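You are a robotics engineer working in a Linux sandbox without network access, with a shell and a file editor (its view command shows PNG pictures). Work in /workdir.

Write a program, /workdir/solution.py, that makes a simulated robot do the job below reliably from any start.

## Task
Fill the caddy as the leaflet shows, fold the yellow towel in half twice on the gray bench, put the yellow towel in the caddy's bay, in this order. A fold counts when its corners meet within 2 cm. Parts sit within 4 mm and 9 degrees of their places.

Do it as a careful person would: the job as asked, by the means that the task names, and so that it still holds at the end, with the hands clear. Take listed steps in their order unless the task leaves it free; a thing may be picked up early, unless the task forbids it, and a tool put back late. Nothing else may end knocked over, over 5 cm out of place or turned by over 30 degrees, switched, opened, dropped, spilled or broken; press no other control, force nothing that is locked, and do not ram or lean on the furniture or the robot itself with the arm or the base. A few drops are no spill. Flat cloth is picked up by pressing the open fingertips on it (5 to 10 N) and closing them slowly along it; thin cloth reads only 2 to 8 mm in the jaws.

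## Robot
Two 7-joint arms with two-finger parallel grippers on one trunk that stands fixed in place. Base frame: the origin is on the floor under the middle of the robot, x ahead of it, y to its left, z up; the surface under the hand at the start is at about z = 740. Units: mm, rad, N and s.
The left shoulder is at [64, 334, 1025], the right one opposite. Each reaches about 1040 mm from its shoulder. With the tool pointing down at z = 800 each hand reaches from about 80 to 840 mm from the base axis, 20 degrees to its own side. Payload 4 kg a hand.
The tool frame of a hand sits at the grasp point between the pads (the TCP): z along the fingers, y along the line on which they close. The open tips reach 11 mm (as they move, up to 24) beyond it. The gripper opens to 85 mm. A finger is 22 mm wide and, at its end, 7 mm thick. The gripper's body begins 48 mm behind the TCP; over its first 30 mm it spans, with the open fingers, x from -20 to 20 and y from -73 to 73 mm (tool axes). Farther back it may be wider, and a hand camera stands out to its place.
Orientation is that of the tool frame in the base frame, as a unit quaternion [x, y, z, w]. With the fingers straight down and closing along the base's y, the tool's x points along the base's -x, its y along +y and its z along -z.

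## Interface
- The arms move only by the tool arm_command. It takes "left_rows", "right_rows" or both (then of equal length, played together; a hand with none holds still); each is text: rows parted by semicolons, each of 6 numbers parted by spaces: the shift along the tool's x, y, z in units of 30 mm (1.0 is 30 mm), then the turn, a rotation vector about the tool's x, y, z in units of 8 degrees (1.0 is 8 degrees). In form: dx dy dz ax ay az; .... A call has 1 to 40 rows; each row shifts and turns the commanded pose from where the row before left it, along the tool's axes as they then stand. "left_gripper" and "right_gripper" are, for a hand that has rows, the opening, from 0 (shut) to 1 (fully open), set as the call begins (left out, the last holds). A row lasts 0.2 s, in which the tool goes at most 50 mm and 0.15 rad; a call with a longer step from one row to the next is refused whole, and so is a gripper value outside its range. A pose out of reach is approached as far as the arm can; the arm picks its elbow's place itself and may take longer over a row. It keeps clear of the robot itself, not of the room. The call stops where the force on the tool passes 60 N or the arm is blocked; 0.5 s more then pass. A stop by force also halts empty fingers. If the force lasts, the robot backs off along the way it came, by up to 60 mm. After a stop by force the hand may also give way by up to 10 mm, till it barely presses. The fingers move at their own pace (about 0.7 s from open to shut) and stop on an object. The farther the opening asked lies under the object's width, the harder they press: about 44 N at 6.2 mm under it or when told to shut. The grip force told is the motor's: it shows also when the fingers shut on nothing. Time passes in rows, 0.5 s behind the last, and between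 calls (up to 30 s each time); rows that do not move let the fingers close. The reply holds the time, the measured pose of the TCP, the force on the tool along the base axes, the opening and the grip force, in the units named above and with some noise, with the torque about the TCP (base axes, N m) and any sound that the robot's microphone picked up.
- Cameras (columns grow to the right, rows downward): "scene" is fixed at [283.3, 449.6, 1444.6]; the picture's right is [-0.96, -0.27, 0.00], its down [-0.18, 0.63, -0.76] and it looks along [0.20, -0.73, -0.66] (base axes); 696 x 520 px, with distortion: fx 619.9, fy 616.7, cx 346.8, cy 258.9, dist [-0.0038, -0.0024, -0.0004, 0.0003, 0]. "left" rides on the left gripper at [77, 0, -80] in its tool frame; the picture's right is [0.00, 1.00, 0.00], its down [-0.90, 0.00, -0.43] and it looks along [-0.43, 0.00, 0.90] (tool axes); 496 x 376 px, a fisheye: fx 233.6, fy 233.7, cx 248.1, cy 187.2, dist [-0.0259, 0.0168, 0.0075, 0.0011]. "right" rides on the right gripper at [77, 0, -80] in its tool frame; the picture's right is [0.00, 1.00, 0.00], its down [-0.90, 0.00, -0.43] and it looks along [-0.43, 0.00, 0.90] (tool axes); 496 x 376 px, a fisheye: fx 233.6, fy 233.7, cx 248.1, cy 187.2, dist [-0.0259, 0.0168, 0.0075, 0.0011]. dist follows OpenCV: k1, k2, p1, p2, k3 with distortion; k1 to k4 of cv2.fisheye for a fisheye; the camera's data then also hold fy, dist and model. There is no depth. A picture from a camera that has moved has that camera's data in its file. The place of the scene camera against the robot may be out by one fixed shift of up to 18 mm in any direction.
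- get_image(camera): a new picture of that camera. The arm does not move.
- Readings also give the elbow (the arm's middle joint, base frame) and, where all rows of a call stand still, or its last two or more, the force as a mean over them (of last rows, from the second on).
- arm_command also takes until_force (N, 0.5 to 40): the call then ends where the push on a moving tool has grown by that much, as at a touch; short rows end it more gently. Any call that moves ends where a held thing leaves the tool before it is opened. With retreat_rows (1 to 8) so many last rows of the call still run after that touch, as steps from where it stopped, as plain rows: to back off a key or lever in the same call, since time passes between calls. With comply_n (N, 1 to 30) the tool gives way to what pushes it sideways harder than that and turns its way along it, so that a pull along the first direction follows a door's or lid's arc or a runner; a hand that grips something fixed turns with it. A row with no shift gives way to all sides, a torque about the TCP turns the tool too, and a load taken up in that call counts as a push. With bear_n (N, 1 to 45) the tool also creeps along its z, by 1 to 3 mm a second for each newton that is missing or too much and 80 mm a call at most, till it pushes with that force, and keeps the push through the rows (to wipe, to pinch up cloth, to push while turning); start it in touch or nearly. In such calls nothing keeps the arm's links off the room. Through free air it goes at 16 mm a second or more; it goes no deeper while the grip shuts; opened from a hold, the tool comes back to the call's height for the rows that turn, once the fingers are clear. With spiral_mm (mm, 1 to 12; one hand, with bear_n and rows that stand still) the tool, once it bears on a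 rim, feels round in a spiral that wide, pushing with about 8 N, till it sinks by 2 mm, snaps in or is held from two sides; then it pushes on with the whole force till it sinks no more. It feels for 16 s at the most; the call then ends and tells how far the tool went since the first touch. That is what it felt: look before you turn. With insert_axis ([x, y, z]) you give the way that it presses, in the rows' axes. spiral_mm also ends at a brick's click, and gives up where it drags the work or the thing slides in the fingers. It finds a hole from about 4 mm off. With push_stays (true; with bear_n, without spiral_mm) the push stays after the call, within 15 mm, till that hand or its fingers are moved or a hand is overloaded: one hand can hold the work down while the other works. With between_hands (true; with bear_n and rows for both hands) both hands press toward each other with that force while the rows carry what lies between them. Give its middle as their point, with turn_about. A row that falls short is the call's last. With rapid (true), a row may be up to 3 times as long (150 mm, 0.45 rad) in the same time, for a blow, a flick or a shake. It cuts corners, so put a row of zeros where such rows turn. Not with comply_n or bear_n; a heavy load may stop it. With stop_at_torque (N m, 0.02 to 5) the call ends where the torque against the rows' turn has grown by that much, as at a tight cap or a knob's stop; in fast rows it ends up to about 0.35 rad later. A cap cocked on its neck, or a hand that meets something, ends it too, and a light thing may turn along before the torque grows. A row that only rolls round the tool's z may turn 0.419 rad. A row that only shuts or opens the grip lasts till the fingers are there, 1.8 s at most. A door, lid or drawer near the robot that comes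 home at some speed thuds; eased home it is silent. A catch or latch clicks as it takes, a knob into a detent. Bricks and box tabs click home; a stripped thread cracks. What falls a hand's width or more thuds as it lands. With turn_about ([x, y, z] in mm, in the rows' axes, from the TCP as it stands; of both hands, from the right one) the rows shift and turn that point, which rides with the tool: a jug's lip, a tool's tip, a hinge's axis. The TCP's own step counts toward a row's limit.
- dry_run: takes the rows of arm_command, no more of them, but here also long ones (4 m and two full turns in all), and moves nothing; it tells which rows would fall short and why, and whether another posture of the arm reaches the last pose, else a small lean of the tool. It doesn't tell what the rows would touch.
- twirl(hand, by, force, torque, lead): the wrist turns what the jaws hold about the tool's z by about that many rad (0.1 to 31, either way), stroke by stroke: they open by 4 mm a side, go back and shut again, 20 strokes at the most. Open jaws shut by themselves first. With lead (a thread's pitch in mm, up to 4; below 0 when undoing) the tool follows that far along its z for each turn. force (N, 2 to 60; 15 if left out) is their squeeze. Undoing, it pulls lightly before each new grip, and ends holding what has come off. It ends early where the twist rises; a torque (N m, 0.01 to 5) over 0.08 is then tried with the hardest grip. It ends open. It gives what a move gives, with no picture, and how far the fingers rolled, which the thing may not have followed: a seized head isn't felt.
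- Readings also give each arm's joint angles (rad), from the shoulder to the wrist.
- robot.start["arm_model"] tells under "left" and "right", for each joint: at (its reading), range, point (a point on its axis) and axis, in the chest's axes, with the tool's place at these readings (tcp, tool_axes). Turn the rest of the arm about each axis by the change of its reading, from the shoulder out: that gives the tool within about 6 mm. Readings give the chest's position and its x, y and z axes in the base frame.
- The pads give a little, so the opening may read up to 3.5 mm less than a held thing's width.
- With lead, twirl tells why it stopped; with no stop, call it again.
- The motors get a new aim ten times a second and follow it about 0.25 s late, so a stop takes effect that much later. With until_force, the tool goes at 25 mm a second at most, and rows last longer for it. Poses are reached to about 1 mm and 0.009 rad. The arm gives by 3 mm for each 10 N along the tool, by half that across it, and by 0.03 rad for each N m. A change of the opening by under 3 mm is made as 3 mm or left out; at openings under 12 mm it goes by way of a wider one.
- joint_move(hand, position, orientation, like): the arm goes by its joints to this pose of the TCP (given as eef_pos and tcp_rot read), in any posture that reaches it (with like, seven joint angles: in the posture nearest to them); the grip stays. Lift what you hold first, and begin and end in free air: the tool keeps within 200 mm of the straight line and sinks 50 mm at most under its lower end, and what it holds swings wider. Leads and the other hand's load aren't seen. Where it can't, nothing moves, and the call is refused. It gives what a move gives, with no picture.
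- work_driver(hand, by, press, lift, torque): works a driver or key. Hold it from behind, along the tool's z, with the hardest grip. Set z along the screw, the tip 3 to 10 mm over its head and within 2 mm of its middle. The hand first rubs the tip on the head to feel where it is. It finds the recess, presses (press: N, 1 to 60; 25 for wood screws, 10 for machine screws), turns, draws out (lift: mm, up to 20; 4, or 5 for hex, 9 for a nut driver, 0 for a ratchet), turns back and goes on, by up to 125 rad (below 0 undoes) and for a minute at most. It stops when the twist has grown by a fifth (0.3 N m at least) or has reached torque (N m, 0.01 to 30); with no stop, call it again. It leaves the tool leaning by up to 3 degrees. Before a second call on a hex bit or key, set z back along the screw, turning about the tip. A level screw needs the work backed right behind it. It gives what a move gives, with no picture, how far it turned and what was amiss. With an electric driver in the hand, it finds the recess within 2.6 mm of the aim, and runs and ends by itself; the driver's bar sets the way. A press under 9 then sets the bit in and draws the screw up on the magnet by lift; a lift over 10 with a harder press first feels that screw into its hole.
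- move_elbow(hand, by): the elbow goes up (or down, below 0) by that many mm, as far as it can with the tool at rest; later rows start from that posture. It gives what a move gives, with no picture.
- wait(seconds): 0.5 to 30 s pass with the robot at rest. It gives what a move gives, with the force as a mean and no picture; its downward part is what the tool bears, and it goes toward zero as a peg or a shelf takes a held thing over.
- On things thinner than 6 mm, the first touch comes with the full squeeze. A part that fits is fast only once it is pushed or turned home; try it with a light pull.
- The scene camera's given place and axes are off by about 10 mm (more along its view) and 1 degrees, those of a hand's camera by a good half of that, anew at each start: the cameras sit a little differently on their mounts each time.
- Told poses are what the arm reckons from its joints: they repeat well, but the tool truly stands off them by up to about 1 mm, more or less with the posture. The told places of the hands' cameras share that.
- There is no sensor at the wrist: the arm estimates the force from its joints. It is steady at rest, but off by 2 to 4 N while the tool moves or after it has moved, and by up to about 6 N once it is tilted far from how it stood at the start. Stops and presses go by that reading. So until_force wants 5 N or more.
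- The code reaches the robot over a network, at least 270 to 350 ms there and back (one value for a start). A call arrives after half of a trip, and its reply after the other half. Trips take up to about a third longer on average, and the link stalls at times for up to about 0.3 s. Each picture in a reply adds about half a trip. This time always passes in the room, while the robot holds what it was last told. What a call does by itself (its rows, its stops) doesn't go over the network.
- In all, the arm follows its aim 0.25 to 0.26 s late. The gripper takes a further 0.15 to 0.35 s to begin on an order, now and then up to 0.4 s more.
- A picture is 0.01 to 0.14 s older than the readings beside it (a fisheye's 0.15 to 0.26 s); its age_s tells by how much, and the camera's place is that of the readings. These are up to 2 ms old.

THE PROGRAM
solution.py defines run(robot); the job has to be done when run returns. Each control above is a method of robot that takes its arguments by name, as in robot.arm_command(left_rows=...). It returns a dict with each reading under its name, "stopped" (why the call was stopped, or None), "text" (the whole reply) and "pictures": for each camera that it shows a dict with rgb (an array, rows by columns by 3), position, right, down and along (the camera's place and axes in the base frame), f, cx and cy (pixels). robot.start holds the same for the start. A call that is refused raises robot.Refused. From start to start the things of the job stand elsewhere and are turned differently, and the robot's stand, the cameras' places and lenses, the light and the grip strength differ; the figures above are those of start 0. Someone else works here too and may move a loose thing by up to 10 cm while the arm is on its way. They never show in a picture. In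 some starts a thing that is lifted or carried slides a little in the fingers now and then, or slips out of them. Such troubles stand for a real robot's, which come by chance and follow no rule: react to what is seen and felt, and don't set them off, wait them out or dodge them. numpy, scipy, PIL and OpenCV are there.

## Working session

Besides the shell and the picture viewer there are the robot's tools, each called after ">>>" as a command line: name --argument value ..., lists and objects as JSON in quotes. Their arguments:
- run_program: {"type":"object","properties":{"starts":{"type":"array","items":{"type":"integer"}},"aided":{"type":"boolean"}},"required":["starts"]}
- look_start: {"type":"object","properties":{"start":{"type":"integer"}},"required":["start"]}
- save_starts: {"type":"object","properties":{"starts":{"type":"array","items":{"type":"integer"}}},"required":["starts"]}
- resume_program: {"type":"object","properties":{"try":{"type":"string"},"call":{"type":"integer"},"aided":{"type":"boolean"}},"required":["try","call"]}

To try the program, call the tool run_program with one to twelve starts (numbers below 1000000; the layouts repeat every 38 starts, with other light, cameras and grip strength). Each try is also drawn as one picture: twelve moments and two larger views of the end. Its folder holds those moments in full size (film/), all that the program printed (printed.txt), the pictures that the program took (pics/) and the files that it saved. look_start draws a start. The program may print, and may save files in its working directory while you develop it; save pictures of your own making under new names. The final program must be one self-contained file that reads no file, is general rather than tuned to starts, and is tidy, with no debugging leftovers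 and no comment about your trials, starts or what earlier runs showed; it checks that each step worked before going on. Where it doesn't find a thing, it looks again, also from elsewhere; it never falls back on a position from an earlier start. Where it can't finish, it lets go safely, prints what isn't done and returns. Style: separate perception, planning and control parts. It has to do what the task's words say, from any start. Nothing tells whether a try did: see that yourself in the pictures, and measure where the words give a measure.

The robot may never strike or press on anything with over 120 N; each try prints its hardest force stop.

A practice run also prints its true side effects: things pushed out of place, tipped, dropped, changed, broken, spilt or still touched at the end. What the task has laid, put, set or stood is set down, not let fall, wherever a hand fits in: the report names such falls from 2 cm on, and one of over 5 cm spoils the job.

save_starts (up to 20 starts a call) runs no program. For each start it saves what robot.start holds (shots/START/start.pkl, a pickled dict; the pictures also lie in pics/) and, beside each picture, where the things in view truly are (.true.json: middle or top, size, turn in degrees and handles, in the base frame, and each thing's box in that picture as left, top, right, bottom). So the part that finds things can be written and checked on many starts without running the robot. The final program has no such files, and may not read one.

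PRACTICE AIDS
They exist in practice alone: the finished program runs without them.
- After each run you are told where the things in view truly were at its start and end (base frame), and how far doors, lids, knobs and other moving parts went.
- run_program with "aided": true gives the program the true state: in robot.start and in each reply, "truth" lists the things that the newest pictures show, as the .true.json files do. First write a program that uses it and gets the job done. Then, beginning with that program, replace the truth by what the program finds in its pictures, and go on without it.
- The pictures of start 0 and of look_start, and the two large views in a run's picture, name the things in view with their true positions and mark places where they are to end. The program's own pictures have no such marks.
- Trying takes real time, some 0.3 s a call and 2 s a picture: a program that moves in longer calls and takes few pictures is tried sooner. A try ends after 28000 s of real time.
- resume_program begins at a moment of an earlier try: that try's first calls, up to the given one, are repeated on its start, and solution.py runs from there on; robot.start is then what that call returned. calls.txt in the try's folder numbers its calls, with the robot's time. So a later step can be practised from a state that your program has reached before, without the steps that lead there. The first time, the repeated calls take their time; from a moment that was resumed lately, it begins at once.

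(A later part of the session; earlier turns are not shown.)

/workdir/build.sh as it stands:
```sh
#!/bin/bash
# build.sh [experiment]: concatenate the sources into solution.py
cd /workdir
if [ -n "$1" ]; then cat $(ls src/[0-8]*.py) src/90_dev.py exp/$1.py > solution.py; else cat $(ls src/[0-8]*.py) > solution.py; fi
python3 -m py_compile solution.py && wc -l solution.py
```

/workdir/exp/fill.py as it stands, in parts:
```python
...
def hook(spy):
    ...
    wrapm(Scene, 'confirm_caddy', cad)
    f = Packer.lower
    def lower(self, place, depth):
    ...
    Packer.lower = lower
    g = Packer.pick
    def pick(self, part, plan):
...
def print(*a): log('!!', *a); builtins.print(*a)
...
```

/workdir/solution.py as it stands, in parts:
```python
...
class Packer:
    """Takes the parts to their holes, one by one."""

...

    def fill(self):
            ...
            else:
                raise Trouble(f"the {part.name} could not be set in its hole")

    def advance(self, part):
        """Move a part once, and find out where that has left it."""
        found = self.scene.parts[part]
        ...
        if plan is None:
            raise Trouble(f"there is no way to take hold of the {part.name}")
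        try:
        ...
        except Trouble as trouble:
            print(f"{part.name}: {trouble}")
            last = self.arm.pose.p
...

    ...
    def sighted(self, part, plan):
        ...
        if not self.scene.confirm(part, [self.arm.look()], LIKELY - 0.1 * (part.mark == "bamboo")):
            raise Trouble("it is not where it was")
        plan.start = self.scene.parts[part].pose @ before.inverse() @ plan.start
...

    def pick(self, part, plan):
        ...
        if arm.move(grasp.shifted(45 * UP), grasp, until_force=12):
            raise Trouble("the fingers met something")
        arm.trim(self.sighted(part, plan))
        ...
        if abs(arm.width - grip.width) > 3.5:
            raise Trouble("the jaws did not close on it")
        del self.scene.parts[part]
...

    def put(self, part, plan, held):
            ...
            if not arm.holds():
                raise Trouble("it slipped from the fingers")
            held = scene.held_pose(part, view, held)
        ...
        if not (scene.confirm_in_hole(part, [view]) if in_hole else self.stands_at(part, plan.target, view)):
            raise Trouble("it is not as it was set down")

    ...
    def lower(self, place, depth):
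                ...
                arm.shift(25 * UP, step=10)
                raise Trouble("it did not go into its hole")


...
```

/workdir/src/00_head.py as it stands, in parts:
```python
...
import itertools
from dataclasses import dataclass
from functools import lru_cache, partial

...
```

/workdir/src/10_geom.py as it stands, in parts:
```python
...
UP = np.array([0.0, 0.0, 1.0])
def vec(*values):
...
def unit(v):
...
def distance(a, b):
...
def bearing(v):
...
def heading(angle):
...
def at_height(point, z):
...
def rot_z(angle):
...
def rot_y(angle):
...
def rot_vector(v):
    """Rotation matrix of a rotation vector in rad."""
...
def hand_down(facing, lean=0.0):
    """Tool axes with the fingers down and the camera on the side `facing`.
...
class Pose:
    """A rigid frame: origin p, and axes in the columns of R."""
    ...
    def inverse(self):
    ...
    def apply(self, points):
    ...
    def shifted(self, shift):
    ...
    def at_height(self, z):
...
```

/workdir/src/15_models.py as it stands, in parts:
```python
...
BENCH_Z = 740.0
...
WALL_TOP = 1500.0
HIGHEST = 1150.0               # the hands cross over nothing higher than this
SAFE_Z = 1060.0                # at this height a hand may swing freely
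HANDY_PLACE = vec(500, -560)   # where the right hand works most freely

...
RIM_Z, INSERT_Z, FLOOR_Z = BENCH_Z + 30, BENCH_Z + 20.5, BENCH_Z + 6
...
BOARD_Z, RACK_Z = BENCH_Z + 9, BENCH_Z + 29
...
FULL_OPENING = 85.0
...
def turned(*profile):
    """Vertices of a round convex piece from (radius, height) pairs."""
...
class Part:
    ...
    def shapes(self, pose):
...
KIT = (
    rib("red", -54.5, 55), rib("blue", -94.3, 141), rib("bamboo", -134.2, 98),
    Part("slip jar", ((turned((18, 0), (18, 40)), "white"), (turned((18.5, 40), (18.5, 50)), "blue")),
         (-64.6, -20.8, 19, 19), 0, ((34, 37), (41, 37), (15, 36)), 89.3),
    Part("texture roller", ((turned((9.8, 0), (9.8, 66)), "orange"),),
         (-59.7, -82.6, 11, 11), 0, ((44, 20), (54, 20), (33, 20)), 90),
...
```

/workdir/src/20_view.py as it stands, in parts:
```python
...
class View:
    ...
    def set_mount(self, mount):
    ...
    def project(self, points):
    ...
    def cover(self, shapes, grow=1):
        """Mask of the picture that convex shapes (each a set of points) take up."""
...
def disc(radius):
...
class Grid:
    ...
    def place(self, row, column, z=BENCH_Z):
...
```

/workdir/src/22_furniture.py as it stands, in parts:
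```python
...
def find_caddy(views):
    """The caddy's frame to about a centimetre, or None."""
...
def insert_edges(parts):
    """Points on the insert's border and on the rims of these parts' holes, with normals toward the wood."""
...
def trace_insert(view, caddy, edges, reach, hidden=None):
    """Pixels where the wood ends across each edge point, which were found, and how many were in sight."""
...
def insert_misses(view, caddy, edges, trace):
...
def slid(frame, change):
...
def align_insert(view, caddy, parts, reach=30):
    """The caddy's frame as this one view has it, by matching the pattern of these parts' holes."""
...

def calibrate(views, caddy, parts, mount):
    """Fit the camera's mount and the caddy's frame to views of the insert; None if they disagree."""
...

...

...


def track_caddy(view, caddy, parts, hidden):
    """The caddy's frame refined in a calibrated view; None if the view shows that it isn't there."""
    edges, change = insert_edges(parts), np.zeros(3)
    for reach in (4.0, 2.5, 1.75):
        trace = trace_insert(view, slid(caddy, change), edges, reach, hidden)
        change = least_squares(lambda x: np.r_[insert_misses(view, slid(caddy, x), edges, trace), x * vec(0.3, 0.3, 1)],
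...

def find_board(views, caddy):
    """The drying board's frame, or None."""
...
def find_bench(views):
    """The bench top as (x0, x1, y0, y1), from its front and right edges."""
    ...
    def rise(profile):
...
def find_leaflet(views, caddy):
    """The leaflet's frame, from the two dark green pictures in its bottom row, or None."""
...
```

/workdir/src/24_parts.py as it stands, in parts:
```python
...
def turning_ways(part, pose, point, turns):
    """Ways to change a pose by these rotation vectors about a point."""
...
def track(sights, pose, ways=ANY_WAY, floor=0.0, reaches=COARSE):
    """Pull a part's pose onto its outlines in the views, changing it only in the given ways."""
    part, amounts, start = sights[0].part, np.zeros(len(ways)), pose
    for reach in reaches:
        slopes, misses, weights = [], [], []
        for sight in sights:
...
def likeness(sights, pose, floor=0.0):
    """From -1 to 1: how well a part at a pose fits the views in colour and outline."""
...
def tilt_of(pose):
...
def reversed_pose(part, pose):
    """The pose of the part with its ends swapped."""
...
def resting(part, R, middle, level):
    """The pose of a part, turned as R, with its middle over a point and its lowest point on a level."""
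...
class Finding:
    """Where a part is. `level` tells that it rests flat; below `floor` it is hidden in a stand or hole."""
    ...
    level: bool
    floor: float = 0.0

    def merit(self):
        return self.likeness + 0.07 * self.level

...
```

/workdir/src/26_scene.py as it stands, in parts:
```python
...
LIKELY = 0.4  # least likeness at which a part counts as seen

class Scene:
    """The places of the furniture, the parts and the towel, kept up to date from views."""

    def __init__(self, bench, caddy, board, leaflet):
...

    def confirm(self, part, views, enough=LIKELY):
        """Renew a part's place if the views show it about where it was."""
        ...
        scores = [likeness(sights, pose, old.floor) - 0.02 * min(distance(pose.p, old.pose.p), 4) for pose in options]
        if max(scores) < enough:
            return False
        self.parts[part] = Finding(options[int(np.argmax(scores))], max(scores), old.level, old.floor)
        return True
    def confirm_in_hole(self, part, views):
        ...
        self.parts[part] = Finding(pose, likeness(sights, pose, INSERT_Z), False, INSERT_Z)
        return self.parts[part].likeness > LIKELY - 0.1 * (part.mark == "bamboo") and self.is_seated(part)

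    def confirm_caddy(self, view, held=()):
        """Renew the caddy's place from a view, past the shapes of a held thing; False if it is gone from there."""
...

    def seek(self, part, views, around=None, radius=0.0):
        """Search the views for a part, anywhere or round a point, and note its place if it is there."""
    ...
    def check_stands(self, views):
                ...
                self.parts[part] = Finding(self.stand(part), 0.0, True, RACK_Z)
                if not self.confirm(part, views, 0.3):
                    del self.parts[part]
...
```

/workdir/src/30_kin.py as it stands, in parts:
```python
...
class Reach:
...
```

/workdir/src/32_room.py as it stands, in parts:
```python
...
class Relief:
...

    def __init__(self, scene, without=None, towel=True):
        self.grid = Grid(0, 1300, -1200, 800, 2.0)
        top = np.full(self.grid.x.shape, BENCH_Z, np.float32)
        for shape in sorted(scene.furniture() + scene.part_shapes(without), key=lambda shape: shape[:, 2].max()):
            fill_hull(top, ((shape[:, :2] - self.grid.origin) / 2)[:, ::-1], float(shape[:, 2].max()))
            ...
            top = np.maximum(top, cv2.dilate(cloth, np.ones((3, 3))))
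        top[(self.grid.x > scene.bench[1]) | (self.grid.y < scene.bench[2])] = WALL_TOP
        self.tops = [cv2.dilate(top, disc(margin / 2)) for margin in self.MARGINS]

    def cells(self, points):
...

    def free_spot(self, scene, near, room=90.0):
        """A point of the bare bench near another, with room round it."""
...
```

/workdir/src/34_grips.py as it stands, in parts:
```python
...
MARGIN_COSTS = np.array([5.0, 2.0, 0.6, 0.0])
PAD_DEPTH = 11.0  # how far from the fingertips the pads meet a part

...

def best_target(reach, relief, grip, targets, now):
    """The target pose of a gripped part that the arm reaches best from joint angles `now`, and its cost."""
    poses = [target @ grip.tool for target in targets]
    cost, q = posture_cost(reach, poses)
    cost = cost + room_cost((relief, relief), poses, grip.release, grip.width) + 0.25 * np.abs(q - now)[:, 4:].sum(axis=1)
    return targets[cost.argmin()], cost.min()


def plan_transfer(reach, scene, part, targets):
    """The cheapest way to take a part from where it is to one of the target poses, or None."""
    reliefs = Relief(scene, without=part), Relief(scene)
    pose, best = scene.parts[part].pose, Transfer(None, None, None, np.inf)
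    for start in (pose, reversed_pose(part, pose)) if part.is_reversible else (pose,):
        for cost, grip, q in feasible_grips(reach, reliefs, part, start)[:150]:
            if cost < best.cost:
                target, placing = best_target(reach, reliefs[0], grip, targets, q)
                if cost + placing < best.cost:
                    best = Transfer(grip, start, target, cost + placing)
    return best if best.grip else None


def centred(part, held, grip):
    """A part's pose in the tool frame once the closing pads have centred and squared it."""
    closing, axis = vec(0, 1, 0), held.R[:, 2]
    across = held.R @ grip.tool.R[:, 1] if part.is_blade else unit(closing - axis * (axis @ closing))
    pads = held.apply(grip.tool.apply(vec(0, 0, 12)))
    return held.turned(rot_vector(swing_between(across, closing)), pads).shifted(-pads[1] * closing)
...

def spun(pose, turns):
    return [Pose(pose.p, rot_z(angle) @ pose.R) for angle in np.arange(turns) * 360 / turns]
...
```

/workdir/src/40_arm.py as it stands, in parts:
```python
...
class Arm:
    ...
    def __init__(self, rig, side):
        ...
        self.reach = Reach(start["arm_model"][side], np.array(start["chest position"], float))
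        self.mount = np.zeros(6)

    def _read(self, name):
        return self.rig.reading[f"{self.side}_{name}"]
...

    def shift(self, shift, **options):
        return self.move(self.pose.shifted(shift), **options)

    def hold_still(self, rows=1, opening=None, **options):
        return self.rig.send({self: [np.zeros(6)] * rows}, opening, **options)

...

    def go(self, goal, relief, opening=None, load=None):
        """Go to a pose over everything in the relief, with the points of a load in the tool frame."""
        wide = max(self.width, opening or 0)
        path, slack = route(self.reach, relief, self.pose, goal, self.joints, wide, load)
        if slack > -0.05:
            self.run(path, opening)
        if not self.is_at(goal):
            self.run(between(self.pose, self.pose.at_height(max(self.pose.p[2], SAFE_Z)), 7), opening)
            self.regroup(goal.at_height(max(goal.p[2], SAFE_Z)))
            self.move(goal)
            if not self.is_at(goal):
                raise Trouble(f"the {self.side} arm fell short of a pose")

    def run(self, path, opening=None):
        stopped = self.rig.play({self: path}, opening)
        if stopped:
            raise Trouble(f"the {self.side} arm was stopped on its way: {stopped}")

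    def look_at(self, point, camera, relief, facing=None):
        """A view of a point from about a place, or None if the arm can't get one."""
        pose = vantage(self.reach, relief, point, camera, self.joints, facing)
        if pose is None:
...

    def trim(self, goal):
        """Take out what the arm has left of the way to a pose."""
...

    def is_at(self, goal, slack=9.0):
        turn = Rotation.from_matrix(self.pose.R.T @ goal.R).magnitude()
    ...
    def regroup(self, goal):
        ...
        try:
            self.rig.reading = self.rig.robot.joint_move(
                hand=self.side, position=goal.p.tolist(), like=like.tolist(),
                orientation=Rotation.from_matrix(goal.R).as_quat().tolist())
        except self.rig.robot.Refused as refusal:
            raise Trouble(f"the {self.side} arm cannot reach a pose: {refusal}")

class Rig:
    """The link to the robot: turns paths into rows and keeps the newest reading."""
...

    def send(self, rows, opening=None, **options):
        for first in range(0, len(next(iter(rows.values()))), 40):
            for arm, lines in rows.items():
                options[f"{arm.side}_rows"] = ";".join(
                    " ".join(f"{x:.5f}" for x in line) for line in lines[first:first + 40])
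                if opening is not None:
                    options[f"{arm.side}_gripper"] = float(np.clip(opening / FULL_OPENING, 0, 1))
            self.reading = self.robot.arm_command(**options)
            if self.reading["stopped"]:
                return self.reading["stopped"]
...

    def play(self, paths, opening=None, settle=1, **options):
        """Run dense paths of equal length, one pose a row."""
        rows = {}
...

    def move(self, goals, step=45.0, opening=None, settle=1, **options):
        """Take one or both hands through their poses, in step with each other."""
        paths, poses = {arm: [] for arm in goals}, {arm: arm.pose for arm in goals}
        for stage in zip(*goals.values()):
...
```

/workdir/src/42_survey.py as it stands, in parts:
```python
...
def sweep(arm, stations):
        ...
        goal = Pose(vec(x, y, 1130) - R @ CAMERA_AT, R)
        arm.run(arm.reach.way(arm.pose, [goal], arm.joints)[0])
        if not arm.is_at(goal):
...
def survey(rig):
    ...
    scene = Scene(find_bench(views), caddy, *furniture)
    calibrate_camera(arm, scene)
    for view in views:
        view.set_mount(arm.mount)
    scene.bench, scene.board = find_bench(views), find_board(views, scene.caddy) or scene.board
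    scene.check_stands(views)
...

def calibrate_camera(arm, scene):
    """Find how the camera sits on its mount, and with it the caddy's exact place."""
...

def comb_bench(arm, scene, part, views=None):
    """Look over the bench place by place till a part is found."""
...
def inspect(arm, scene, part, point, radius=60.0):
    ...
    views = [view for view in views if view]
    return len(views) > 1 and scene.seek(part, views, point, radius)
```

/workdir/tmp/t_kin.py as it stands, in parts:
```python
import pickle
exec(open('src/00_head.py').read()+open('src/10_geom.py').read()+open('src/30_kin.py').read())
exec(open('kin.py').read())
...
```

```bash
cd /workdir; python3 - <<'E'
s=open('src/22_furniture.py').read()
a=s.index('def calibrate('); b=s.index('def track_caddy')
s=s[:a]+'''def calibrate(near, far, caddy, parts, mount):
    """Fit the camera's mount and the caddy's frame to views of the insert; None if they disagree.

    The `far` views, which may show little of it, join in once the `near` ones have given a first fit.
    """
    edges, views = insert_edges(parts), near
    traces = [trace_insert(view, align_insert(view, caddy, parts), edges, 3.5) for view in views]

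    def misses(x):
        for view in near + far:
            view.set_mount(x[:6])
        frame = slid(caddy, x[6:])
        return np.concatenate([insert_misses(view, frame, edges, trace) for view, trace in zip(views, traces)]
                              + [x[:6] * vec(0.03, 0.03, 0.02, 0.3, 0.3, 0.3)])

    x = np.r_[mount, 0, 0, 0]
    for reach in (4.0, 2.5, 1.75, 1.75):
        x = least_squares(misses, x, loss="soft_l1", f_scale=0.3).x
        misses(x)
        views = near + far
        traces = [trace_insert(view, slid(caddy, x[6:]), edges, reach) for view in views]
    frame = slid(caddy, x[6:])
    agreement = [np.sum(np.abs(insert_misses(view, frame, edges, trace)) < 0.9) / (trace[2] + 10)
                 for view, trace in zip(near, traces)]
    return (x[:6], frame) if len(near) > 2 and min(agreement) > 0.4 else None


'''+s[b:]
open('src/22_furniture.py','w').write(s)
s=open('src/42_survey.py').read()
a=s.index('def calibrate_camera('); b=s.index('def comb_bench')
s=s[:a]+'''def calibrate_camera(arm, scene, far):
    """Find how the camera sits on its mount, and with it the caddy's exact place."""
    insert = scene.caddy.apply(vec(-95, 0, 20))
    relief = Relief(scene, extra=KIT[-1].shapes(scene.stand(KIT[-1])))
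    for turn in (0, 15):
        near = []
        for facing, aside, height in ((0, 130, 290), (-80, 0, 175), (0, -50, 185), (80, 0, 175)):
            point = insert + vec(0, aside, 0)
            camera = point + height * (UP + 0.25 * heading(facing + turn))
            near.append(arm.look_at(point, camera, relief, facing + turn))
        fit = calibrate([view for view in near if view], far, scene.caddy, KIT, arm.mount)
        if fit is not None:
            arm.mount, scene.caddy = fit
            return
    raise Trouble(f"the {arm.side} camera could not be set by the caddy's insert")


'''+s[b:]
s=s.replace('''    calibrate_camera(arm, scene)
    for view in views:
        view.set_mount(arm.mount)
''','''    calibrate_camera(arm, scene, views)
''')
open('src/42_survey.py','w').write(s)
s=open('src/32_room.py').read()
s=s.replace("def __init__(self, scene, without=None, towel=True):","def __init__(self, scene, without=None, towel=True, extra=()):")
s=s.replace("        for shape in sorted(scene.furniture() + scene.part_shapes(without), key=lambda shape: shape[:, 2].max()):","        shapes = [*scene.furniture(), *scene.part_shapes(without), *extra]\n        for shape in sorted(shapes, key=lambda shape: shape[:, 2].max()):")
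s=s.replace('''        top[(self.grid.x > scene.bench[1]) | (self.grid.y < scene.bench[2])] = WALL_TOP
        self.tops = [cv2.dilate(top, disc(margin / 2)) for margin in self.MARGINS]
''','''        walls = (self.grid.x > scene.bench[1] - 15) | (self.grid.y < scene.bench[2] + 15)
        self.tops = [np.where(walls, WALL_TOP, cv2.dilate(top, disc(margin / 2))) for margin in self.MARGINS]
''')
open('src/32_room.py','w').write(s)
E
cat > exp/steps.py <<'E'
def run(robot):
    spy = Spy(robot); rig = Rig(spy); R = rig.right
    rise_and_park(rig.left); views = sweep(R, SURVEY); caddy = find_caddy(views)
    scene = Scene(find_bench(views), caddy, find_board(views, caddy), find_leaflet(views, caddy))
    calibrate_camera(R, scene, views); log('> mount', R.mount.round(2).tolist(), scene.caddy.p)
    G = Pose(scene.caddy.apply(vec(-95, 0, 140)), hand_down(0)); R.go(G, Relief(scene)); tot = np.zeros(3); p0 = R.pose.p
    log('goal', G.p, p0 - G.p)
    def raw(d, n=1, **k):
        nonlocal tot
        rig.send({R: [np.r_[np.array(d) / n @ G.R / 30, 0, 0, 0]] * n + [np.zeros(6)]}, **k); tot = tot + d
        log('>', np.array(d, float), 'sum', tot, 'measured-sum', R.pose.p - p0 - tot)
    for d in [(0, 0, 0)] * 2 + [(5, 0, 0)] * 3 + [(-5, 0, 0)] * 3 + [(0.3, 0, 0)] * 6 + [(0, -0.4, 0)] * 5 + [(0, 0, -10)] * 3 + [(0.5, 0.5, -8)] * 2 + [(-0.5, -0.5, -8)] * 2 + [(0, 0, 30)] * 2: raw(d)
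    for k in range(3): raw((0, 0, -10), until_force=10)
    raw((0, 0, 60), 3)
    for k in range(2): raw((0, 0, 0))
E
./build.sh steps
```

```text
1853 solution.py
```

>>> run_program --starts '[9,0]'

```text
start 9: the program ran to its end; ended at 88 s after 52 calls; force stops 0; side effects: none; picture: runs/016_start9/film.png
truly, at the start (base frame, mm): green caddy middle [516.0, -207.0, 755.0], turned -80.0 degrees; bamboo rib middle [606.0, -515.0, 776.0], turned -91.0 degrees; blue rib middle [649.0, -516.0, 776.0], turned -91.0 degrees; red rib middle [563.0, -515.0, 776.0], turned -91.0 degrees; slip jar middle [550.0, -646.0, 758.0], turned 4.0 degrees; texture roller middle [377.0, -394.0, 750.0], turned -3.0 degrees; round stamp middle [425.0, -748.0, 766.0], turned -22.0 degrees; square stamp middle [434.0, -556.0, 775.0], turned 45.0 degrees; slip brush middle [374.0, -471.0, 819.0], turned -91.0 degrees; yellow towel middle [600.0, -42.0, 764.0], its own corners [[554.0, -84.0, 741.0], [513.0, -1.0, 757.0], [659.0, -23.0, 741.0], [675.0, -113.0, 746.0]], 23% lying open; gray bench top [685.0, -220.0, 740.0], turned -90.0 degrees; caddy's bay top [570.0, -197.0, 746.0], turned -80.0 degrees; drying board middle [508.0, -514.0, 754.0], turned -91.0 degrees; throwing kit leaflet middle [875.0, -238.0, 873.0], turned -84.0 degrees
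truly, at the end (base frame, mm): green caddy middle [516.0, -207.0, 755.0], turned -80.0 degrees; bamboo rib middle [606.0, -515.0, 776.0], turned -91.0 degrees; blue rib middle [649.0, -516.0, 776.0], turned -91.0 degrees; red rib middle [563.0, -515.0, 776.0], turned -91.0 degrees; slip jar middle [550.0, -646.0, 758.0], turned 4.0 degrees; texture roller middle [377.0, -394.0, 750.0], turned -3.0 degrees; round stamp middle [425.0, -748.0, 766.0], turned -22.0 degrees; square stamp middle [434.0, -556.0, 775.0], turned 45.0 degrees; slip brush middle [374.0, -471.0, 819.0], turned -91.0 degrees; yellow towel middle [600.0, -42.0, 764.0], its own corners [[554.0, -84.0, 741.0], [513.0, -1.0, 757.0], [659.0, -23.0, 741.0], [675.0, -113.0, 746.0]], 23% lying open; gray bench top [685.0, -220.0, 740.0], turned -90.0 degrees; caddy's bay top [570.0, -197.0, 746.0], turned -80.0 degrees; drying board middle [508.0, -514.0, 754.0], turned -91.0 degrees

start 0: the program ran to its end; ended at 86 s after 52 calls; force stops 0; side effects: none; picture: runs/016_start0/film.png
truly, at the start (base frame, mm): green caddy middle [531.0, -200.0, 755.0], turned -89.0 degrees; bamboo rib middle [602.0, -442.0, 776.0], turned -92.0 degrees; blue rib middle [645.0, -443.0, 776.0], turned -92.0 degrees; red rib middle [559.0, -440.0, 776.0], turned -92.0 degrees; slip jar middle [326.0, -307.0, 765.0], turned -103.0 degrees; texture roller middle [591.0, -332.0, 765.0], turned 53.0 degrees; round stamp middle [414.0, -411.0, 775.0], turned -64.0 degrees; square stamp middle [420.0, -358.0, 775.0], turned -173.0 degrees; slip brush middle [371.0, -392.0, 819.0], turned -92.0 degrees; yellow towel middle [590.0, 35.0, 759.0], its own corners [[549.0, 31.0, 741.0], [504.0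, 102.0, 760.0], [660.0, 35.0, 741.0], [636.0, -60.0, 741.0]], 27% lying open; gray bench top [685.0, -120.0, 740.0], turned -90.0 degrees; caddy's bay top [586.0, -199.0, 746.0], turned -89.0 degrees; drying board middle [504.0, -437.0, 754.0], turned -92.0 degrees
truly, at the end (base frame, mm): green caddy middle [531.0, -200.0, 755.0], turned -89.0 degrees; bamboo rib middle [602.0, -442.0, 776.0], turned -92.0 degrees; blue rib middle [645.0, -443.0, 776.0], turned -92.0 degrees; red rib middle [559.0, -440.0, 776.0], turned -92.0 degrees; slip jar middle [326.0, -307.0, 765.0], turned -103.0 degrees; texture roller middle [591.0, -332.0, 765.0], turned 53.0 degrees; round stamp middle [414.0, -411.0, 775.0], turned -64.0 degrees; square stamp middle [420.0, -358.0, 775.0], turned -173.0 degrees; slip brush middle [371.0, -392.0, 819.0], turned -92.0 degrees; yellow towel middle [590.0, 35.0, 759.0], its own corners [[549.0, 31.0, 741.0], [504.0, 102.0, 760.0], [660.0, 35.0, 741.0], [636.0, -60.0, 741.0]], 27% lying open; gray bench top [685.0, -120.0, 740.0], turned -90.0 degrees; caddy's bay top [586.0, -199.0, 746.0], turned -89.0 degrees; drying board middle [504.0, -437.0, 754.0], turned -92.0 degrees; throwing kit leaflet middle [847.0, -129.0, 873.0], turned -89.0 degrees
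```

```bash
cd /workdir; paste <(grep '^>\|^goal' runs/016_start9/log.txt) <(grep '^>\|^goal' runs/016_start0/log.txt | sed 's/.*measured-sum//')
```

```text
> mount [-1.07, -1.81, 3.19, -0.1, 0.15, -0.34] [ 515.9 -206.6  740. ]	> mount [0.06, 2.85, -11.52, 0.05, -0.55, -0.11] [ 530.9 -199.   740. ]
goal [ 422.5 -223.8  880. ] [-0.2 -0.5 -0.2]	goal [ 435.9 -200.8  880. ] [0.  0.2 0.2]
> [0. 0. 0.] sum [0. 0. 0.] measured-sum [-0.1  0.   0. ]	 [0.1 0.  0.1]
> [0. 0. 0.] sum [0. 0. 0.] measured-sum [-0.1  0.   0. ]	 [0.1 0.  0. ]
> [5. 0. 0.] sum [5. 0. 0.] measured-sum [ 0.1 -0.4  0.4]	 [-0.7  0.1  0. ]
> [5. 0. 0.] sum [10.  0.  0.] measured-sum [0.2 0.1 0.3]	 [-0.4  0.4  0.5]
> [5. 0. 0.] sum [15.  0.  0.] measured-sum [ 0.  -0.2  0.2]	 [-0.5  0.2  0.6]
> [-5.  0.  0.] sum [10.  0.  0.] measured-sum [0.2 0.3 0.2]	 [-0.1  0.2  0.7]
> [-5.  0.  0.] sum [5. 0. 0.] measured-sum [0.5 0.  0.2]	 [ 0.3 -0.2  0.1]
> [-5.  0.  0.] sum [0. 0. 0.] measured-sum [0.5 0.3 0.2]	 [ 0.3 -0.1  0.1]
> [0.3 0.  0. ] sum [0.3 0.  0. ] measured-sum [0.2 0.2 0.1]	 [ 0.  -0.2  0. ]
> [0.3 0.  0. ] sum [0.6 0.  0. ] measured-sum [-0.1  0.2  0.2]	 [-0.3 -0.2  0. ]
> [0.3 0.  0. ] sum [0.9 0.  0. ] measured-sum [-0.4  0.2  0.2]	 [-0.6 -0.2  0. ]
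> [0.3 0.  0. ] sum [1.2 0.  0. ] measured-sum [-0.7  0.2  0.2]	 [-0.3 -0.1  0.1]
> [0.3 0.  0. ] sum [1.5 0.  0. ] measured-sum [ 0.  -0.3  0.1]	 [-0.6 -0.1  0.4]
> [0.3 0.  0. ] sum [1.8 0.  0. ] measured-sum [-0.3 -0.3  0.2]	 [-0.9 -0.1  0.3]
> [ 0.  -0.4  0. ] sum [ 1.8 -0.4  0. ] measured-sum [-0.3  0.1  0.2]	 [-0.2  0.3  0.2]
> [ 0.  -0.4  0. ] sum [ 1.8 -0.8  0. ] measured-sum [-0.3  0.5  0.2]	 [ 0.1 -0.3  0.5]
> [ 0.  -0.4  0. ] sum [ 1.8 -1.2  0. ] measured-sum [0.4 0.4 0.2]	 [0.1 0.2 0.4]
> [ 0.  -0.4  0. ] sum [ 1.8 -1.6  0. ] measured-sum [-0.1  0.   0.3]	 [0.1 0.6 0.4]
> [ 0.  -0.4  0. ] sum [ 1.8 -2.   0. ] measured-sum [-0.1  0.4  0.2]	 [ 0.4 -0.1  0.6]
> [  0.   0. -10.] sum [  1.8  -2.  -10. ] measured-sum [-0.1  0.5  0.1]	 [-0.3 -0.3  0.4]
> [  0.   0. -10.] sum [  1.8  -2.  -20. ] measured-sum [-0.3  0.3  0.2]	 [-0.4 -0.5  0.4]
> [  0.   0. -10.] sum [  1.8  -2.  -30. ] measured-sum [ 0.   0.2 -0.4]	 [ 0.1 -0.2  1. ]
> [ 0.5  0.5 -8. ] sum [  2.3  -1.5 -38. ] measured-sum [ 0.  -0.1 -0.1]	 [-0.6 -0.3  0.1]
> [ 0.5  0.5 -8. ] sum [  2.8  -1.  -46. ] measured-sum [0.5 0.4 0.3]	 [-0.2 -0.2  0.2]
> [-0.5 -0.5 -8. ] sum [  2.3  -1.5 -54. ] measured-sum [-0.5  0.1 -0.1]	 [-0.1  0.4  0.7]
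> [-0.5 -0.5 -8. ] sum [  1.8  -2.  -62. ] measured-sum [-0.3 -0.2  0.2]	 [0.3 0.2 0.2]
> [ 0.  0. 30.] sum [  1.8  -2.  -32. ] measured-sum [0.3 0.4 1. ]	 [0.1 0.1 0.5]
> [ 0.  0. 30.] sum [ 1.8 -2.  -2. ] measured-sum [-0.3  0.1  0.4]	 [-0.6  0.3  0.5]
> [  0.   0. -10.] sum [  1.8  -2.  -12. ] measured-sum [-0.2 -0.2  0.1]	 [-1.   0.2  0.7]
> [  0.   0. -10.] sum [  1.8  -2.  -22. ] measured-sum [ 0.2 -0.2  0.4]	 [-0.9  0.   1. ]
> [  0.   0. -10.] sum [  1.8  -2.  -32. ] measured-sum [ 0.4  0.2 -0.1]	 [-0.3 -0.1  0.3]
> [ 0.  0. 60.] sum [ 1.8 -2.  28. ] measured-sum [-0.5  0.3  0.8]	 [-0.5  0.   0.5]
> [0. 0. 0.] sum [ 1.8 -2.  28. ] measured-sum [-0.5  0.3  0.5]	 [-0.5  0.   0.2]
> [0. 0. 0.] sum [ 1.8 -2.  28. ] measured-sum [-0.4  0.3  0.6]	 [-0.5  0.   0.3]
```

```bash
cd /workdir; python3 - <<'E'
s=open('src/40_arm.py').read()
s=s.replace("        self.mount = np.zeros(6)\n","        self.mount = np.zeros(6)\n        self.aim = self.pose  # the pose that the motors were last sent to\n")
a=s.index('    def shift('); b=s.index('    def hold_still(')
s=s[:a]+'''    def shift(self, shift, **options):
        return self.move(self.aim.shifted(shift), **options)

'''+s[b:]
a=s.index('    def go('); b=s.index('    def run(')
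s=s[:a]+'''    def go(self, goal, relief, opening=None, load=None):
        """Go to a pose over everything in the relief, with the points of a load in the tool frame."""
        self.raise_elbow()
        for by_joints in (False, True):
            if by_joints:
                self.move(next(overhead_poses(self.reach, self.pose), self.pose), opening=opening)
                self.regroup(next(overhead_poses(self.reach, goal), goal))
            path = route(self.reach, relief, self.aim, goal, self.joints, max(self.width, opening or 0), load)
            if path:
                self.run(path, opening)
            if self.is_at(goal):
                return
        raise Trouble(f"the {self.side} arm cannot get to a pose")

    def raise_elbow(self):
        shoulder_angle = self.reach.posture([self.pose])[0][0, 1]
        sag = self.reach.shoulder[2] + self.reach.upper * np.cos(shoulder_angle) - self._read("elbow")[2]
        if sag > 30:
            self.rig.note(self.rig.robot.move_elbow(hand=self.side, by=float(sag)))

'''+s[b:]
a=s.index('    def trim('); b=s.index('    def is_at(')
s=s[:a]+s[b:]
s=s.replace('''            self.rig.reading = self.rig.robot.joint_move(
                hand=self.side, position=goal.p.tolist(), like=like.tolist(),
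                orientation=Rotation.from_matrix(goal.R).as_quat().tolist())
''','''            self.rig.note(self.rig.robot.joint_move(
                hand=self.side, position=goal.p.tolist(), like=like.tolist(),
                orientation=Rotation.from_matrix(goal.R).as_quat().tolist()))
''')
s=s.replace('''    def send(self''','''    def note(self, reading):
        """Take in a reading. An aim that its arm has not reached is given up; a near one is nudged toward it."""
        self.reading = reading
        for arm in (self.left, self.right):
            near = arm.is_at(arm.aim, 3.0)
            arm.aim = between(arm.aim, arm.pose, 4)[0] if near else arm.pose

    def send(self''')
s=s.replace('''            self.reading = self.robot.arm_command(**options)
''','''            self.note(self.robot.arm_command(**options))
''')
s=s.replace('''        for first in range(0, len(next(iter(rows.values()))), 40):
            for arm, lines in rows.items():
                options[f"{arm.side}_rows"] = ";".join(
                    " ".join(f"{x:.5f}" for x in line) for line in lines[first:first + 40])
''','''        """Run dense paths of equal length, one pose a row; tells why the motion stopped, or None."""
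        paths = {arm: path + path[-1:] * settle for arm, path in paths.items()}
        for first in range(0, len(next(iter(paths.values()))), 40):
            for arm, path in paths.items():
                poses = [path[first - 1] if first else arm.aim] + path[first:first + 40]
                options[f"{arm.side}_rows"] = ";".join(row_text(a, b) for a, b in zip(poses, poses[1:]))
                arm.aim = poses[-1]
''').replace("def send(self, rows, opening=None, **options):","def play(self, paths, opening=None, settle=1, **options):")
a=s.index('    def play(self, paths, opening=None, settle=1, **options):\n        """Run dense paths of equal length, one pose a row."""'); b=s.index('    def move(self, goals')
s=s[:a]+s[b:]
s=s.replace("{arm: arm.pose for arm in goals}","{arm: arm.aim for arm in goals}")
s=s.replace("return self.rig.send({self: [np.zeros(6)] * rows}, opening, **options)","return self.rig.play({self: [self.aim] * rows}, opening, 0, **options)")
s=s.replace('''class Rig:''','''def row_text(start, end):
    step = start.inverse() @ end
    return " ".join(f"{x:.5f}" for x in (*step.p / 30, *Rotation.from_matrix(step.R).as_rotvec(degrees=True) / 8))


class Rig:''')
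open('src/40_arm.py','w').write(s)

s=open('src/32_room.py').read()
a=s.index('    def free_spot(');
s=s[:a]+'''    def free_spots(self, scene, count=7):
        """Points of flat, bare tops with room round them, the handiest first."""
        inner = scene.on_bench(self.grid.points(BENCH_Z), 15)
        room = sum(2 * cv2.distanceTransform(np.uint8(inner & (self.tops[0] == level)), cv2.DIST_L2, 3)
                   for level in (BENCH_Z, BOARD_Z, FLOOR_Z))
        away = np.hypot(self.grid.x - HANDY_PLACE[0], self.grid.y - HANDY_PLACE[1])
        score = np.where(room > 45, np.minimum(room, 85) - 0.2 * away, -np.inf)
        for _ in range(count):
            cell = np.unravel_index(score.argmax(), score.shape)
            yield self.grid.place(*cell, self.tops[0][cell])
            score[np.hypot(self.grid.x - self.grid.x[cell], self.grid.y - self.grid.y[cell]) < 100] = -np.inf


def leg_over(reach, relief, start, goal, now, points):
    """Poses up, across and down to a goal that keep points of the tool frame over everything."""
    height = min(start.p[2], goal.p[2])
    for _ in range(3):
        stops = [pose.at_height(max(pose.p[2], height)) for pose in (start, goal)]
        across = [stops[0]] + reach.way(stops[0], stops[1:], now, 20.0)[0]
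        lifts = relief.rise(across, points)[-1] + 12
        if lifts.max() < 1:
            return [stop for stop, end in zip(stops, (start, goal)) if stop.p[2] > end.p[2] + 1] + [goal]
        height = max(pose.p[2] + lift for pose, lift in zip(across, lifts) if lift > 0)
    return None


def route(reach, relief, start, goal, now, opening, load=None):
    """A dense path to a goal that keeps the hand and its load over everything, or None if the arm has none."""
    points = np.vstack([*hand_points(round(opening)), *([] if load is None else [load])])
    middle = between(start, goal, 2)[0]
    inward = unit(at_height(reach.shoulder - middle.p, 0))
    neutral = hand_down(bearing(middle.R[:, 1]) + 90)
    best = (-0.03, None)
    for via in (None, Pose(middle.p, neutral), Pose(middle.p + 110 * inward, neutral), middle.shifted(-90 * inward)):
        ends = [start, goal] if via is None else [start, via.at_height(max(via.p[2], 900)), goal]
        legs = [leg_over(reach, relief, a, b, now, points) for a, b in zip(ends, ends[1:])]
        if all(legs):
            path, slack = reach.way(start, sum(legs, []), now)
            if slack > 0.03:
                return path
            best = max(best, (slack, path), key=lambda entry: entry[0])
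    return best[1]


def overhead_poses(reach, pose):
    """Poses in reach, high enough to swing the hand freely, over a pose or drawn in from it."""
    inward = unit(at_height(reach.shoulder - pose.p, 0))
    for pull in (0, 70, 140, 210, -80):
        high = pose.shifted(pull * inward).at_height(max(pose.p[2], SAFE_Z))
        if reach.ease([high]) > 0.1:
            yield high


'''
open('src/32_room.py','w').write(s)

s=open('src/15_models.py').read()
s=s.replace("HIGHEST = 1150.0               # the hands cross over nothing higher than this\n","").replace("SAFE_Z = 1060.0 ","SAFE_Z = 1040.0 ").replace("vec(500, -560)","vec(520, -500)")
open('src/15_models.py','w').write(s)

s=open('src/34_grips.py').read()
a=s.index('def best_target('); b=s.index('def centred(')
s=s[:a]+'''def best_target(reach, relief, grip, targets, now):
    """Of (pose, cost) pairs for a gripped part, the pose best reached from joint angles `now`, and its cost."""
    poses = [target @ grip.tool for target, _ in targets]
    cost, q = posture_cost(reach, poses)
    cost = cost + 0.25 * np.abs(q - now)[:, 4:].sum(axis=1) + [extra for _, extra in targets]
    best = [index for index in np.argsort(cost)[:30] if np.isfinite(cost[index])]
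    if not best:
        return None, np.inf
    cost = cost[best] + room_cost((relief, relief), [poses[index] for index in best], grip.release, grip.width)
    return targets[best[cost.argmin()]][0], cost.min()


def plan_transfer(reach, scene, part, targets):
    """The cheapest way to take a part from where it is to one of the targets, or None."""
    reliefs = Relief(scene, without=part), Relief(scene)
    pose, best = scene.parts[part].pose, Transfer(None, None, None, np.inf)
    for start in (pose, reversed_pose(part, pose)) if part.is_reversible else (pose,):
        for cost, grip, q in feasible_grips(reach, reliefs, part, start)[:150]:
            if cost < best.cost:
                target, placing = best_target(reach, reliefs[0], grip, targets, q)
                if cost + placing < best.cost:
                    best = Transfer(grip, start, target, cost + placing)
    return best if best.grip else None


'''+s[b:]
a=s.index('def spun(')
s=s[:a]+'''def hole_targets(scene, part):
    hole, turns = scene.hole(part), part.turns or 24
    return [(hole @ Pose(np.zeros(3), rot_z(360 * k / turns)), 0.0) for k in range(turns)]


def aside_targets(reach, scene, part, tilt):
    """Poses of a part standing (tilt 0) or lying on free spots, each with the cost of taking it up again."""
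    targets = []
    for spot, yaw in itertools.product(Relief(scene, without=part).free_spots(scene), range(0, 360, 30)):
        pose = resting(part, rot_z(yaw) @ rot_y(tilt), spot, spot[2])
        hands = [hand_down(yaw + 180, 40), hand_down(yaw, -35)] if tilt else [hand_down(yaw + 90), hand_down(yaw - 90)]
        targets.append((pose, posture_cost(reach, [Pose(spot + 35 * UP, R) for R in hands])[0].min()))
    return targets


def plan_step(reach, scene, part):
    """A transfer into the part's hole or, failing that, one that leaves it better placed."""
    plan = plan_transfer(reach, scene, part, hole_targets(scene, part))
    if plan is not None and plan.cost < AWKWARD:
        return plan
    standing = plan_transfer(reach, scene, part, aside_targets(reach, scene, part, 0))
    if plan is not None and (standing is None or standing.cost > plan.cost - 1 or tilt_of(plan.start) < 20):
        return plan
    return standing or plan_transfer(reach, scene, part, aside_targets(reach, scene, part, part.lying))


'''
s=s.replace("PAD_DEPTH =","AWKWARD = 9.0     # cost beyond which a part is rather stood up first than taken straight to its hole\nPAD_DEPTH =")
open('src/34_grips.py','w').write(s)

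s=open('src/22_furniture.py').read()
s=s.replace("def track_caddy(view, caddy, parts, hidden):","def track_caddy(view, caddy, parts, hidden, reaches=(4.0, 2.5, 1.75)):").replace("for reach in (4.0, 2.5, 1.75):\n        trace = trace_insert(view, slid(caddy, change)","for reach in reaches:\n        trace = trace_insert(view, slid(caddy, change)")
open('src/22_furniture.py','w').write(s)

s=open('src/24_parts.py').read()
s=s.replace("    floor: float = 0.0\n\n    def merit","    floor: float = 0.0\n    inspected: bool = False\n\n    def merit")
open('src/24_parts.py','w').write(s)

s=open('src/26_scene.py').read()
a=s.index('    def confirm_caddy'); b=s.index('    def seek(')
s=s[:a]+'''    def confirm_caddy(self, view, held=(), guess=None):
        """Renew the caddy's place from a view, past the shapes of a held thing; False if it isn't there."""
        seated = [part for part in KIT if self.is_seated(part)]
        empty = [part for part in KIT if part not in seated]
        hidden = view.cover(self.part_shapes() + list(held), 7)
        if guess is not None:
            caddy = track_caddy(view, guess, empty, view.cover(held, 7), (9.0, 6.0, 4.0, 2.5, 1.75))
        else:
            caddy = track_caddy(view, self.caddy, empty, hidden) if view.camera.p[2] > INSERT_Z + 70 else self.caddy
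        if caddy is None:
            return False
        for part in seated:
            self.parts[part].pose = caddy @ self.caddy.inverse() @ self.parts[part].pose
        self.caddy = caddy
        return True

    def held_pose(self, part, view, expected):
        """The pose of a held part in the tool frame: as expected, unless the view shows that it has slid.

        A blade is seen edge on, which tells too little.
        """
        if part.is_blade:
            return expected
        tool = view.tool
        pose, sights = tool @ expected, self.sights(part, [view], tool.p)
        pads = tool.apply(vec(0, 0, 12))
        turns = np.array([0.12 * tool.R[:, 1]] + [0.08 * pose.R[:, 2]] * (part.turns == 4))
        ways = np.vstack([np.c_[4 * tool.R.T[[0, 2]], np.zeros((2, 3))], turning_ways(part, pose, pads, turns)])
        best, score = pose, likeness(sights, pose) + 0.15
        for turn in (0, -0.3, 0.3):
            seen = track(sights, pose.turned(rot_vector(turn * tool.R[:, 1]), pads), ways)
            drift = np.abs(view.project(seen.apply(part.vertices)) - view.project(pose.apply(part.vertices))).max()
            if drift > 2.5 and likeness(sights, seen) > max(score, LIKELY):
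                best, score = seen, likeness(sights, seen)
        return tool.inverse() @ best

'''+s[b:]
s=s.replace("def confirm(self, part, views, enough=LIKELY):","def confirm(self, part, views, allowance=0.0):").replace("if max(scores) < enough:","if max(scores) < least_likeness(part) - allowance:").replace("self.confirm(part, views, 0.3)","self.confirm(part, views, 0.05)")
s=s.replace("Finding(options[int(np.argmax(scores))], max(scores), old.level, old.floor)","replace(old, pose=options[int(np.argmax(scores))], likeness=max(scores))")
s=s.replace("self.parts[part].likeness > LIKELY - 0.1 * (part.mark == \"bamboo\") and","self.parts[part].likeness > least_likeness(part) and")
s=s.replace('''

class Scene:''','''

def least_likeness(part):
    """Bamboo hardly stands out from the wood that it is expected on."""
    return LIKELY - 0.1 * (part.mark == "bamboo")


class Scene:''')
open('src/26_scene.py','w').write(s)
s=open('src/00_head.py').read()
s=s.replace("import dataclass\n","import dataclass, replace\n"); open('src/00_head.py','w').write(s)

s=open('src/42_survey.py').read()
s=s.replace("arm.reach.way(arm.pose,","arm.reach.way(arm.aim,")
s=s.replace('''    return len(views) > 1 and scene.seek(part, views, point, radius)
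''','''    if len(views) < 2 or not scene.seek(part, views, point, radius):
        return False
    scene.parts[part].inspected = True
    return True


def find_caddy_again(arm, scene, load):
    """Look for the caddy from high up, with the points of a load in the tool frame."""
    middle, views = scene.caddy.p, []
    for aside in (-70, 70):
        pose = vantage(arm.reach, Relief(scene), middle, middle + vec(0, aside, 380), arm.joints)
        arm.go(pose, Relief(scene), load=load)
        views.append(arm.look())
    guess = find_caddy(views)
    if guess is None or not any(scene.confirm_caddy(view, [view.tool.apply(load)], guess) for view in views):
        raise Trouble("the caddy was not found again")
''')
open('src/42_survey.py','w').write(s)
E
cat > src/44_pack.py <<'E'
# ============================================================================
# Control: filling the caddy
# ============================================================================

HOLE_DEPTH = INSERT_Z - FLOOR_Z
# Where a part is tried if it lands on its hole's rim: along the pads, and across them.
PROBES = ((0, 0), (1.6, 0), (-1.6, 0), (0, 1.3), (0, -1.3), (3.2, 0), (-3.2, 0), (4.8, 0), (-4.8, 0))


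class Packer:
    """Takes the parts to their holes, one by one."""

    def __init__(self, arm, scene):
        self.arm, self.scene = arm, scene

    def fill(self):
        for part in KIT:
            for _ in range(8):
                if self.scene.is_seated(part):
                    break
                self.advance(part)
            else:
                raise Trouble(f"the {part.name} could not be set in its hole")

    def advance(self, part):
        """Move a part once, and find out where that has left it."""
        arm, scene = self.arm, self.scene
        found = scene.parts[part]
        if tilt_of(found.pose) > 3 and not found.inspected:
            self.find_again(part, found.pose.apply(part.middle), 60)
        plan = plan_step(arm.reach, scene, part)
        if plan is None:
            raise Trouble(f"there is no way to take hold of the {part.name}")
        try:
            held = self.pick(part, plan)
            if distance(plan.target.p, scene.hole(part).p) < 1:
                self.insert(part, plan, held)
            else:
                self.set_down(part, plan.grip, plan.target, held)
        except Trouble as trouble:
            print(f"{part.name}: {trouble}")
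            last = arm.pose.p if part not in scene.parts else scene.parts[part].pose.p
            self.let_go(part)
            self.find_again(part, last, 170)

    def find_again(self, part, near, radius):
        if not inspect(self.arm, self.scene, part, near, radius):
            comb_bench(self.arm, self.scene, part)

    def let_go(self, part):
        """Open the jaws, after lowering whatever is still in them till it rests, and rise."""
        arm = self.arm
        if part not in self.scene.parts and arm.holds():
            arm.move(arm.pose.at_height(BENCH_Z), until_force=8)
        arm.set_opening(min(arm.width + 16, FULL_OPENING))
        arm.shift(max(880 - arm.pose.p[2], 20) * UP, step=25)

    def sighted(self, part, plan, views):
        """Keep a plan on its part, which the last of the views must still show; tells the pose of the grasp."""
        before = self.scene.parts[part]
        if not self.scene.confirm(part, views[-1:]):
            raise Trouble("it is not where it was")
        if len(views) > 1:
            self.scene.parts[part] = before
            self.scene.confirm(part, views)
        plan.start = self.scene.parts[part].pose @ before.pose.inverse() @ plan.start
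        return plan.start @ plan.grip.tool

    def pick(self, part, plan):
        """Grip a part and lift it off; tells its pose in the tool frame."""
        arm, grip, relief = self.arm, plan.grip, Relief(self.scene)
        above = (plan.start @ grip.tool).shifted(70 * UP)
        arm.go(beside(arm.reach, above, 70) if part.is_blade else above, relief, grip.opening)
        views = [arm.look()]
        grasp = self.sighted(part, plan, views)
        arm.move(grasp.shifted(70 * UP), grasp.shifted(55 * UP), settle=0)
        if arm.move(grasp, until_force=12):
            raise Trouble("the fingers met something")
        grasp = self.sighted(part, plan, views + [arm.look()])
        if not arm.is_at(grasp, 1.5):
            arm.move(grasp, step=4)
        held = centred(part, arm.pose.inverse() @ plan.start, grip)
        arm.set_opening(0)
        if abs(arm.width - grip.width) > 3.5:
            raise Trouble("the jaws did not close on it")
        del self.scene.parts[part]
        arm.shift(25 * UP, step=12, settle=0)
        return held

    def carry(self, part, target, held):
        """Bring a held part over a target pose; tells a view from there and how it now sits in the fingers."""
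        arm = self.arm
        arm.go((target @ held.inverse()).shifted(32 * UP), Relief(self.scene), load=held.apply(part.vertices))
        view = arm.look()
        if not arm.holds():
            raise Trouble("it slipped from the fingers")
        return view, self.scene.held_pose(part, view, held)

    def insert(self, part, plan, held):
        arm, scene = self.arm, self.scene
        target = scene.caddy.inverse() @ plan.target
        for _ in range(3):
            view, held = self.carry(part, scene.caddy @ target, held)
            if not scene.confirm_caddy(view, part.shapes(arm.pose @ held)):
                find_caddy_again(arm, scene, held.apply(part.vertices))
            place = scene.caddy @ target @ held.inverse()
            if arm.is_at(place.shifted(32 * UP), 8):
                break
        if not self.feel_into_hole(place):
            arm.shift(25 * UP, step=12)
            grip = replace(plan.grip, tool=held.inverse())
            aside, _ = best_target(arm.reach, Relief(scene), grip, aside_targets(arm.reach, scene, part, 0), arm.joints)
            if aside is None:
                raise Trouble("it did not go into its hole")
            return self.set_down(part, grip, aside, held)
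        scene.parts[part] = Finding(scene.hole(part), 0.0, False)
        if not scene.confirm_in_hole(part, self.release(plan.grip)):
            scene.parts[part].pose = scene.hole(part).shifted(10 * UP)
            raise Trouble("it does not stand in its hole")

    def feel_into_hole(self, place):
        """Lower a held part into its hole, trying round about if it lands on the rim."""
        arm = self.arm
        across = unit(at_height(place.R[:, 1], 0))
        for along, sideways in PROBES:
            bottom = place.shifted(along * np.cross(across, UP) + sideways * across)
            arm.move(bottom.shifted((HOLE_DEPTH + 4) * UP), step=8)
            for force in (8, 14):
                arm.move(bottom.shifted(-3 * UP), until_force=force)
                short = arm.pose.p[2] - bottom.p[2]
                if not 2.5 < short < HOLE_DEPTH - 3:
                    break
            if not arm.holds():
                raise Trouble("it slipped from the fingers")
            if short < HOLE_DEPTH - 4:
                return True
            arm.shift(5 * UP, settle=0)
        return False

    def set_down(self, part, grip, target, held):
        _, held = self.carry(part, target, held)
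        place = target @ held.inverse()
        self.arm.move(place.shifted(16 * UP), step=10, settle=0)
        self.arm.move(place.shifted(-8 * UP), until_force=7)
        self.scene.parts[part] = Finding(target, 0.0, True, inspected=True)
        if not self.scene.confirm(part, self.release(grip)):
            raise Trouble("it is not as it was set down")

    def release(self, grip):
        """Ease off, open the jaws and rise; tells two views of what they held."""
        arm = self.arm
        arm.move(arm.pose, settle=0)
        arm.set_opening(grip.release)
        arm.shift(85 * UP, step=20)
        views = [arm.look()]
        arm.go(beside(arm.reach, arm.aim, 90), Relief(self.scene))
        return views + [arm.look()]


E
python3 - <<'E'
s=open('/workdir/src/34_grips.py').read()
s=s.replace('''def hole_targets(''','''def beside(reach, pose, length):
    """A tool pose moved along the jaws' line, to the side that suits the arm."""
    poses = [pose.shifted(side * length * unit(at_height(pose.R[:, 1], 0))) for side in (1, -1)]
    return poses[posture_cost(reach, poses)[0].argmin()]


def hole_targets(''')
open('/workdir/src/34_grips.py','w').write(s)
s=open('/workdir/exp/fill.py').read()
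a=s.index("    f = Packer.lower"); b=s.index("    g = Packer.pick")
s=s[:a]+'''    f = Packer.feel_into_hole
    def lower(self, place):
        r = f(self, place); log('> lowered', r, self.arm.pose.p - place.p); return r
    Packer.feel_into_hole = lower
'''+s[b:]
open('/workdir/exp/fill.py','w').write(s)
E
./build.sh fill; (python3 tmp/t9.py 0 2 9 18 19 20 22 25 > tmp/o1.txt 2>&1 &  python3 tmp/t9.py 26 27 28 30 31 32 34 35 > tmp/o2.txt 2>&1; wait); cat tmp/o1.txt tmp/o2.txt
```

```text
1988 solution.py
0 2.4s texture roller [ 571. -358.] T90 6.3   53/35> -89/-55
2 2.6s texture roller [ 463. -730.] T90 5.5   -4/30> 252/-60
9 3.1s slip jar [ 525. -648.] T89 5.0    4/-19>  -0/70 ASIDE | texture roller [ 344. -392.] T90 7.8   -3/-30>  40/60
18 3.0s round stamp [ 617. -696.] T97 1.9  269/3> 270/3 ASIDE
19 3.0s blue rib [ 598. -573.] T0 3.5  -87/0> -82/0 | bamboo rib [ 555. -575.] T0 3.7  -87/0> -82/0 | texture roller [ 495. -453.] T90 5.3    1/35> -67/-55 | round stamp [ 260. -448.] T0 3.7  -37/-15> -52/-15
20 2.7s bamboo rib [ 493. -580.] T0 3.7  -90/0> -78/0 | texture roller [ 420. -701.] T90 6.1    0/30> 252/-60
22 2.7s texture roller [ 486. -417.] T90 6.4    1/30> -71/-60
25 2.7s slip jar [ 508. -610.] T89 6.4    4/29> -87/-60 | square stamp [ 299. -402.] T0 4.7   77/-30>   3/-30
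26 3.4s square stamp [ 675. -380.] T93 1.9    8/3> -30/3 ASIDE
27 2.3s slip jar [ 384. -718.] T89 6.8  188/44> -78/-45
28 2.5s slip jar [ 359. -432.] T0 3.7  260/15> -78/15 | round stamp [ 828. -500.] T0 4.0   -6/15> 117/15 | square stamp [ 602. -384.] T93 7.6  -32/38> -78/-55
30 3.3s square stamp [ 613. -528.] T93 4.3   95/-38> -30/55 ASIDE
31 2.8s blue rib [ 548. -541.] T0 3.6  -86/0> -80/0 | bamboo rib [ 505. -544.] T0 3.8  -86/0> -80/0 | slip jar [ 455. -687.] T89 6.3  189/29> -80/-60 | square stamp [ 198. -506.] T0 4.4  250/-30> -20/-30
32 2.5s round stamp [ 415. -687.] T97 4.8  -33/-27> -30/70 ASIDE
34 3.2s square stamp [ 527. -679.] T93 6.3  -81/-23> -30/70 ASIDE
35 3.2s slip jar [ 543. -659.] T89 5.7    2/-14>  -0/75 ASIDE
```

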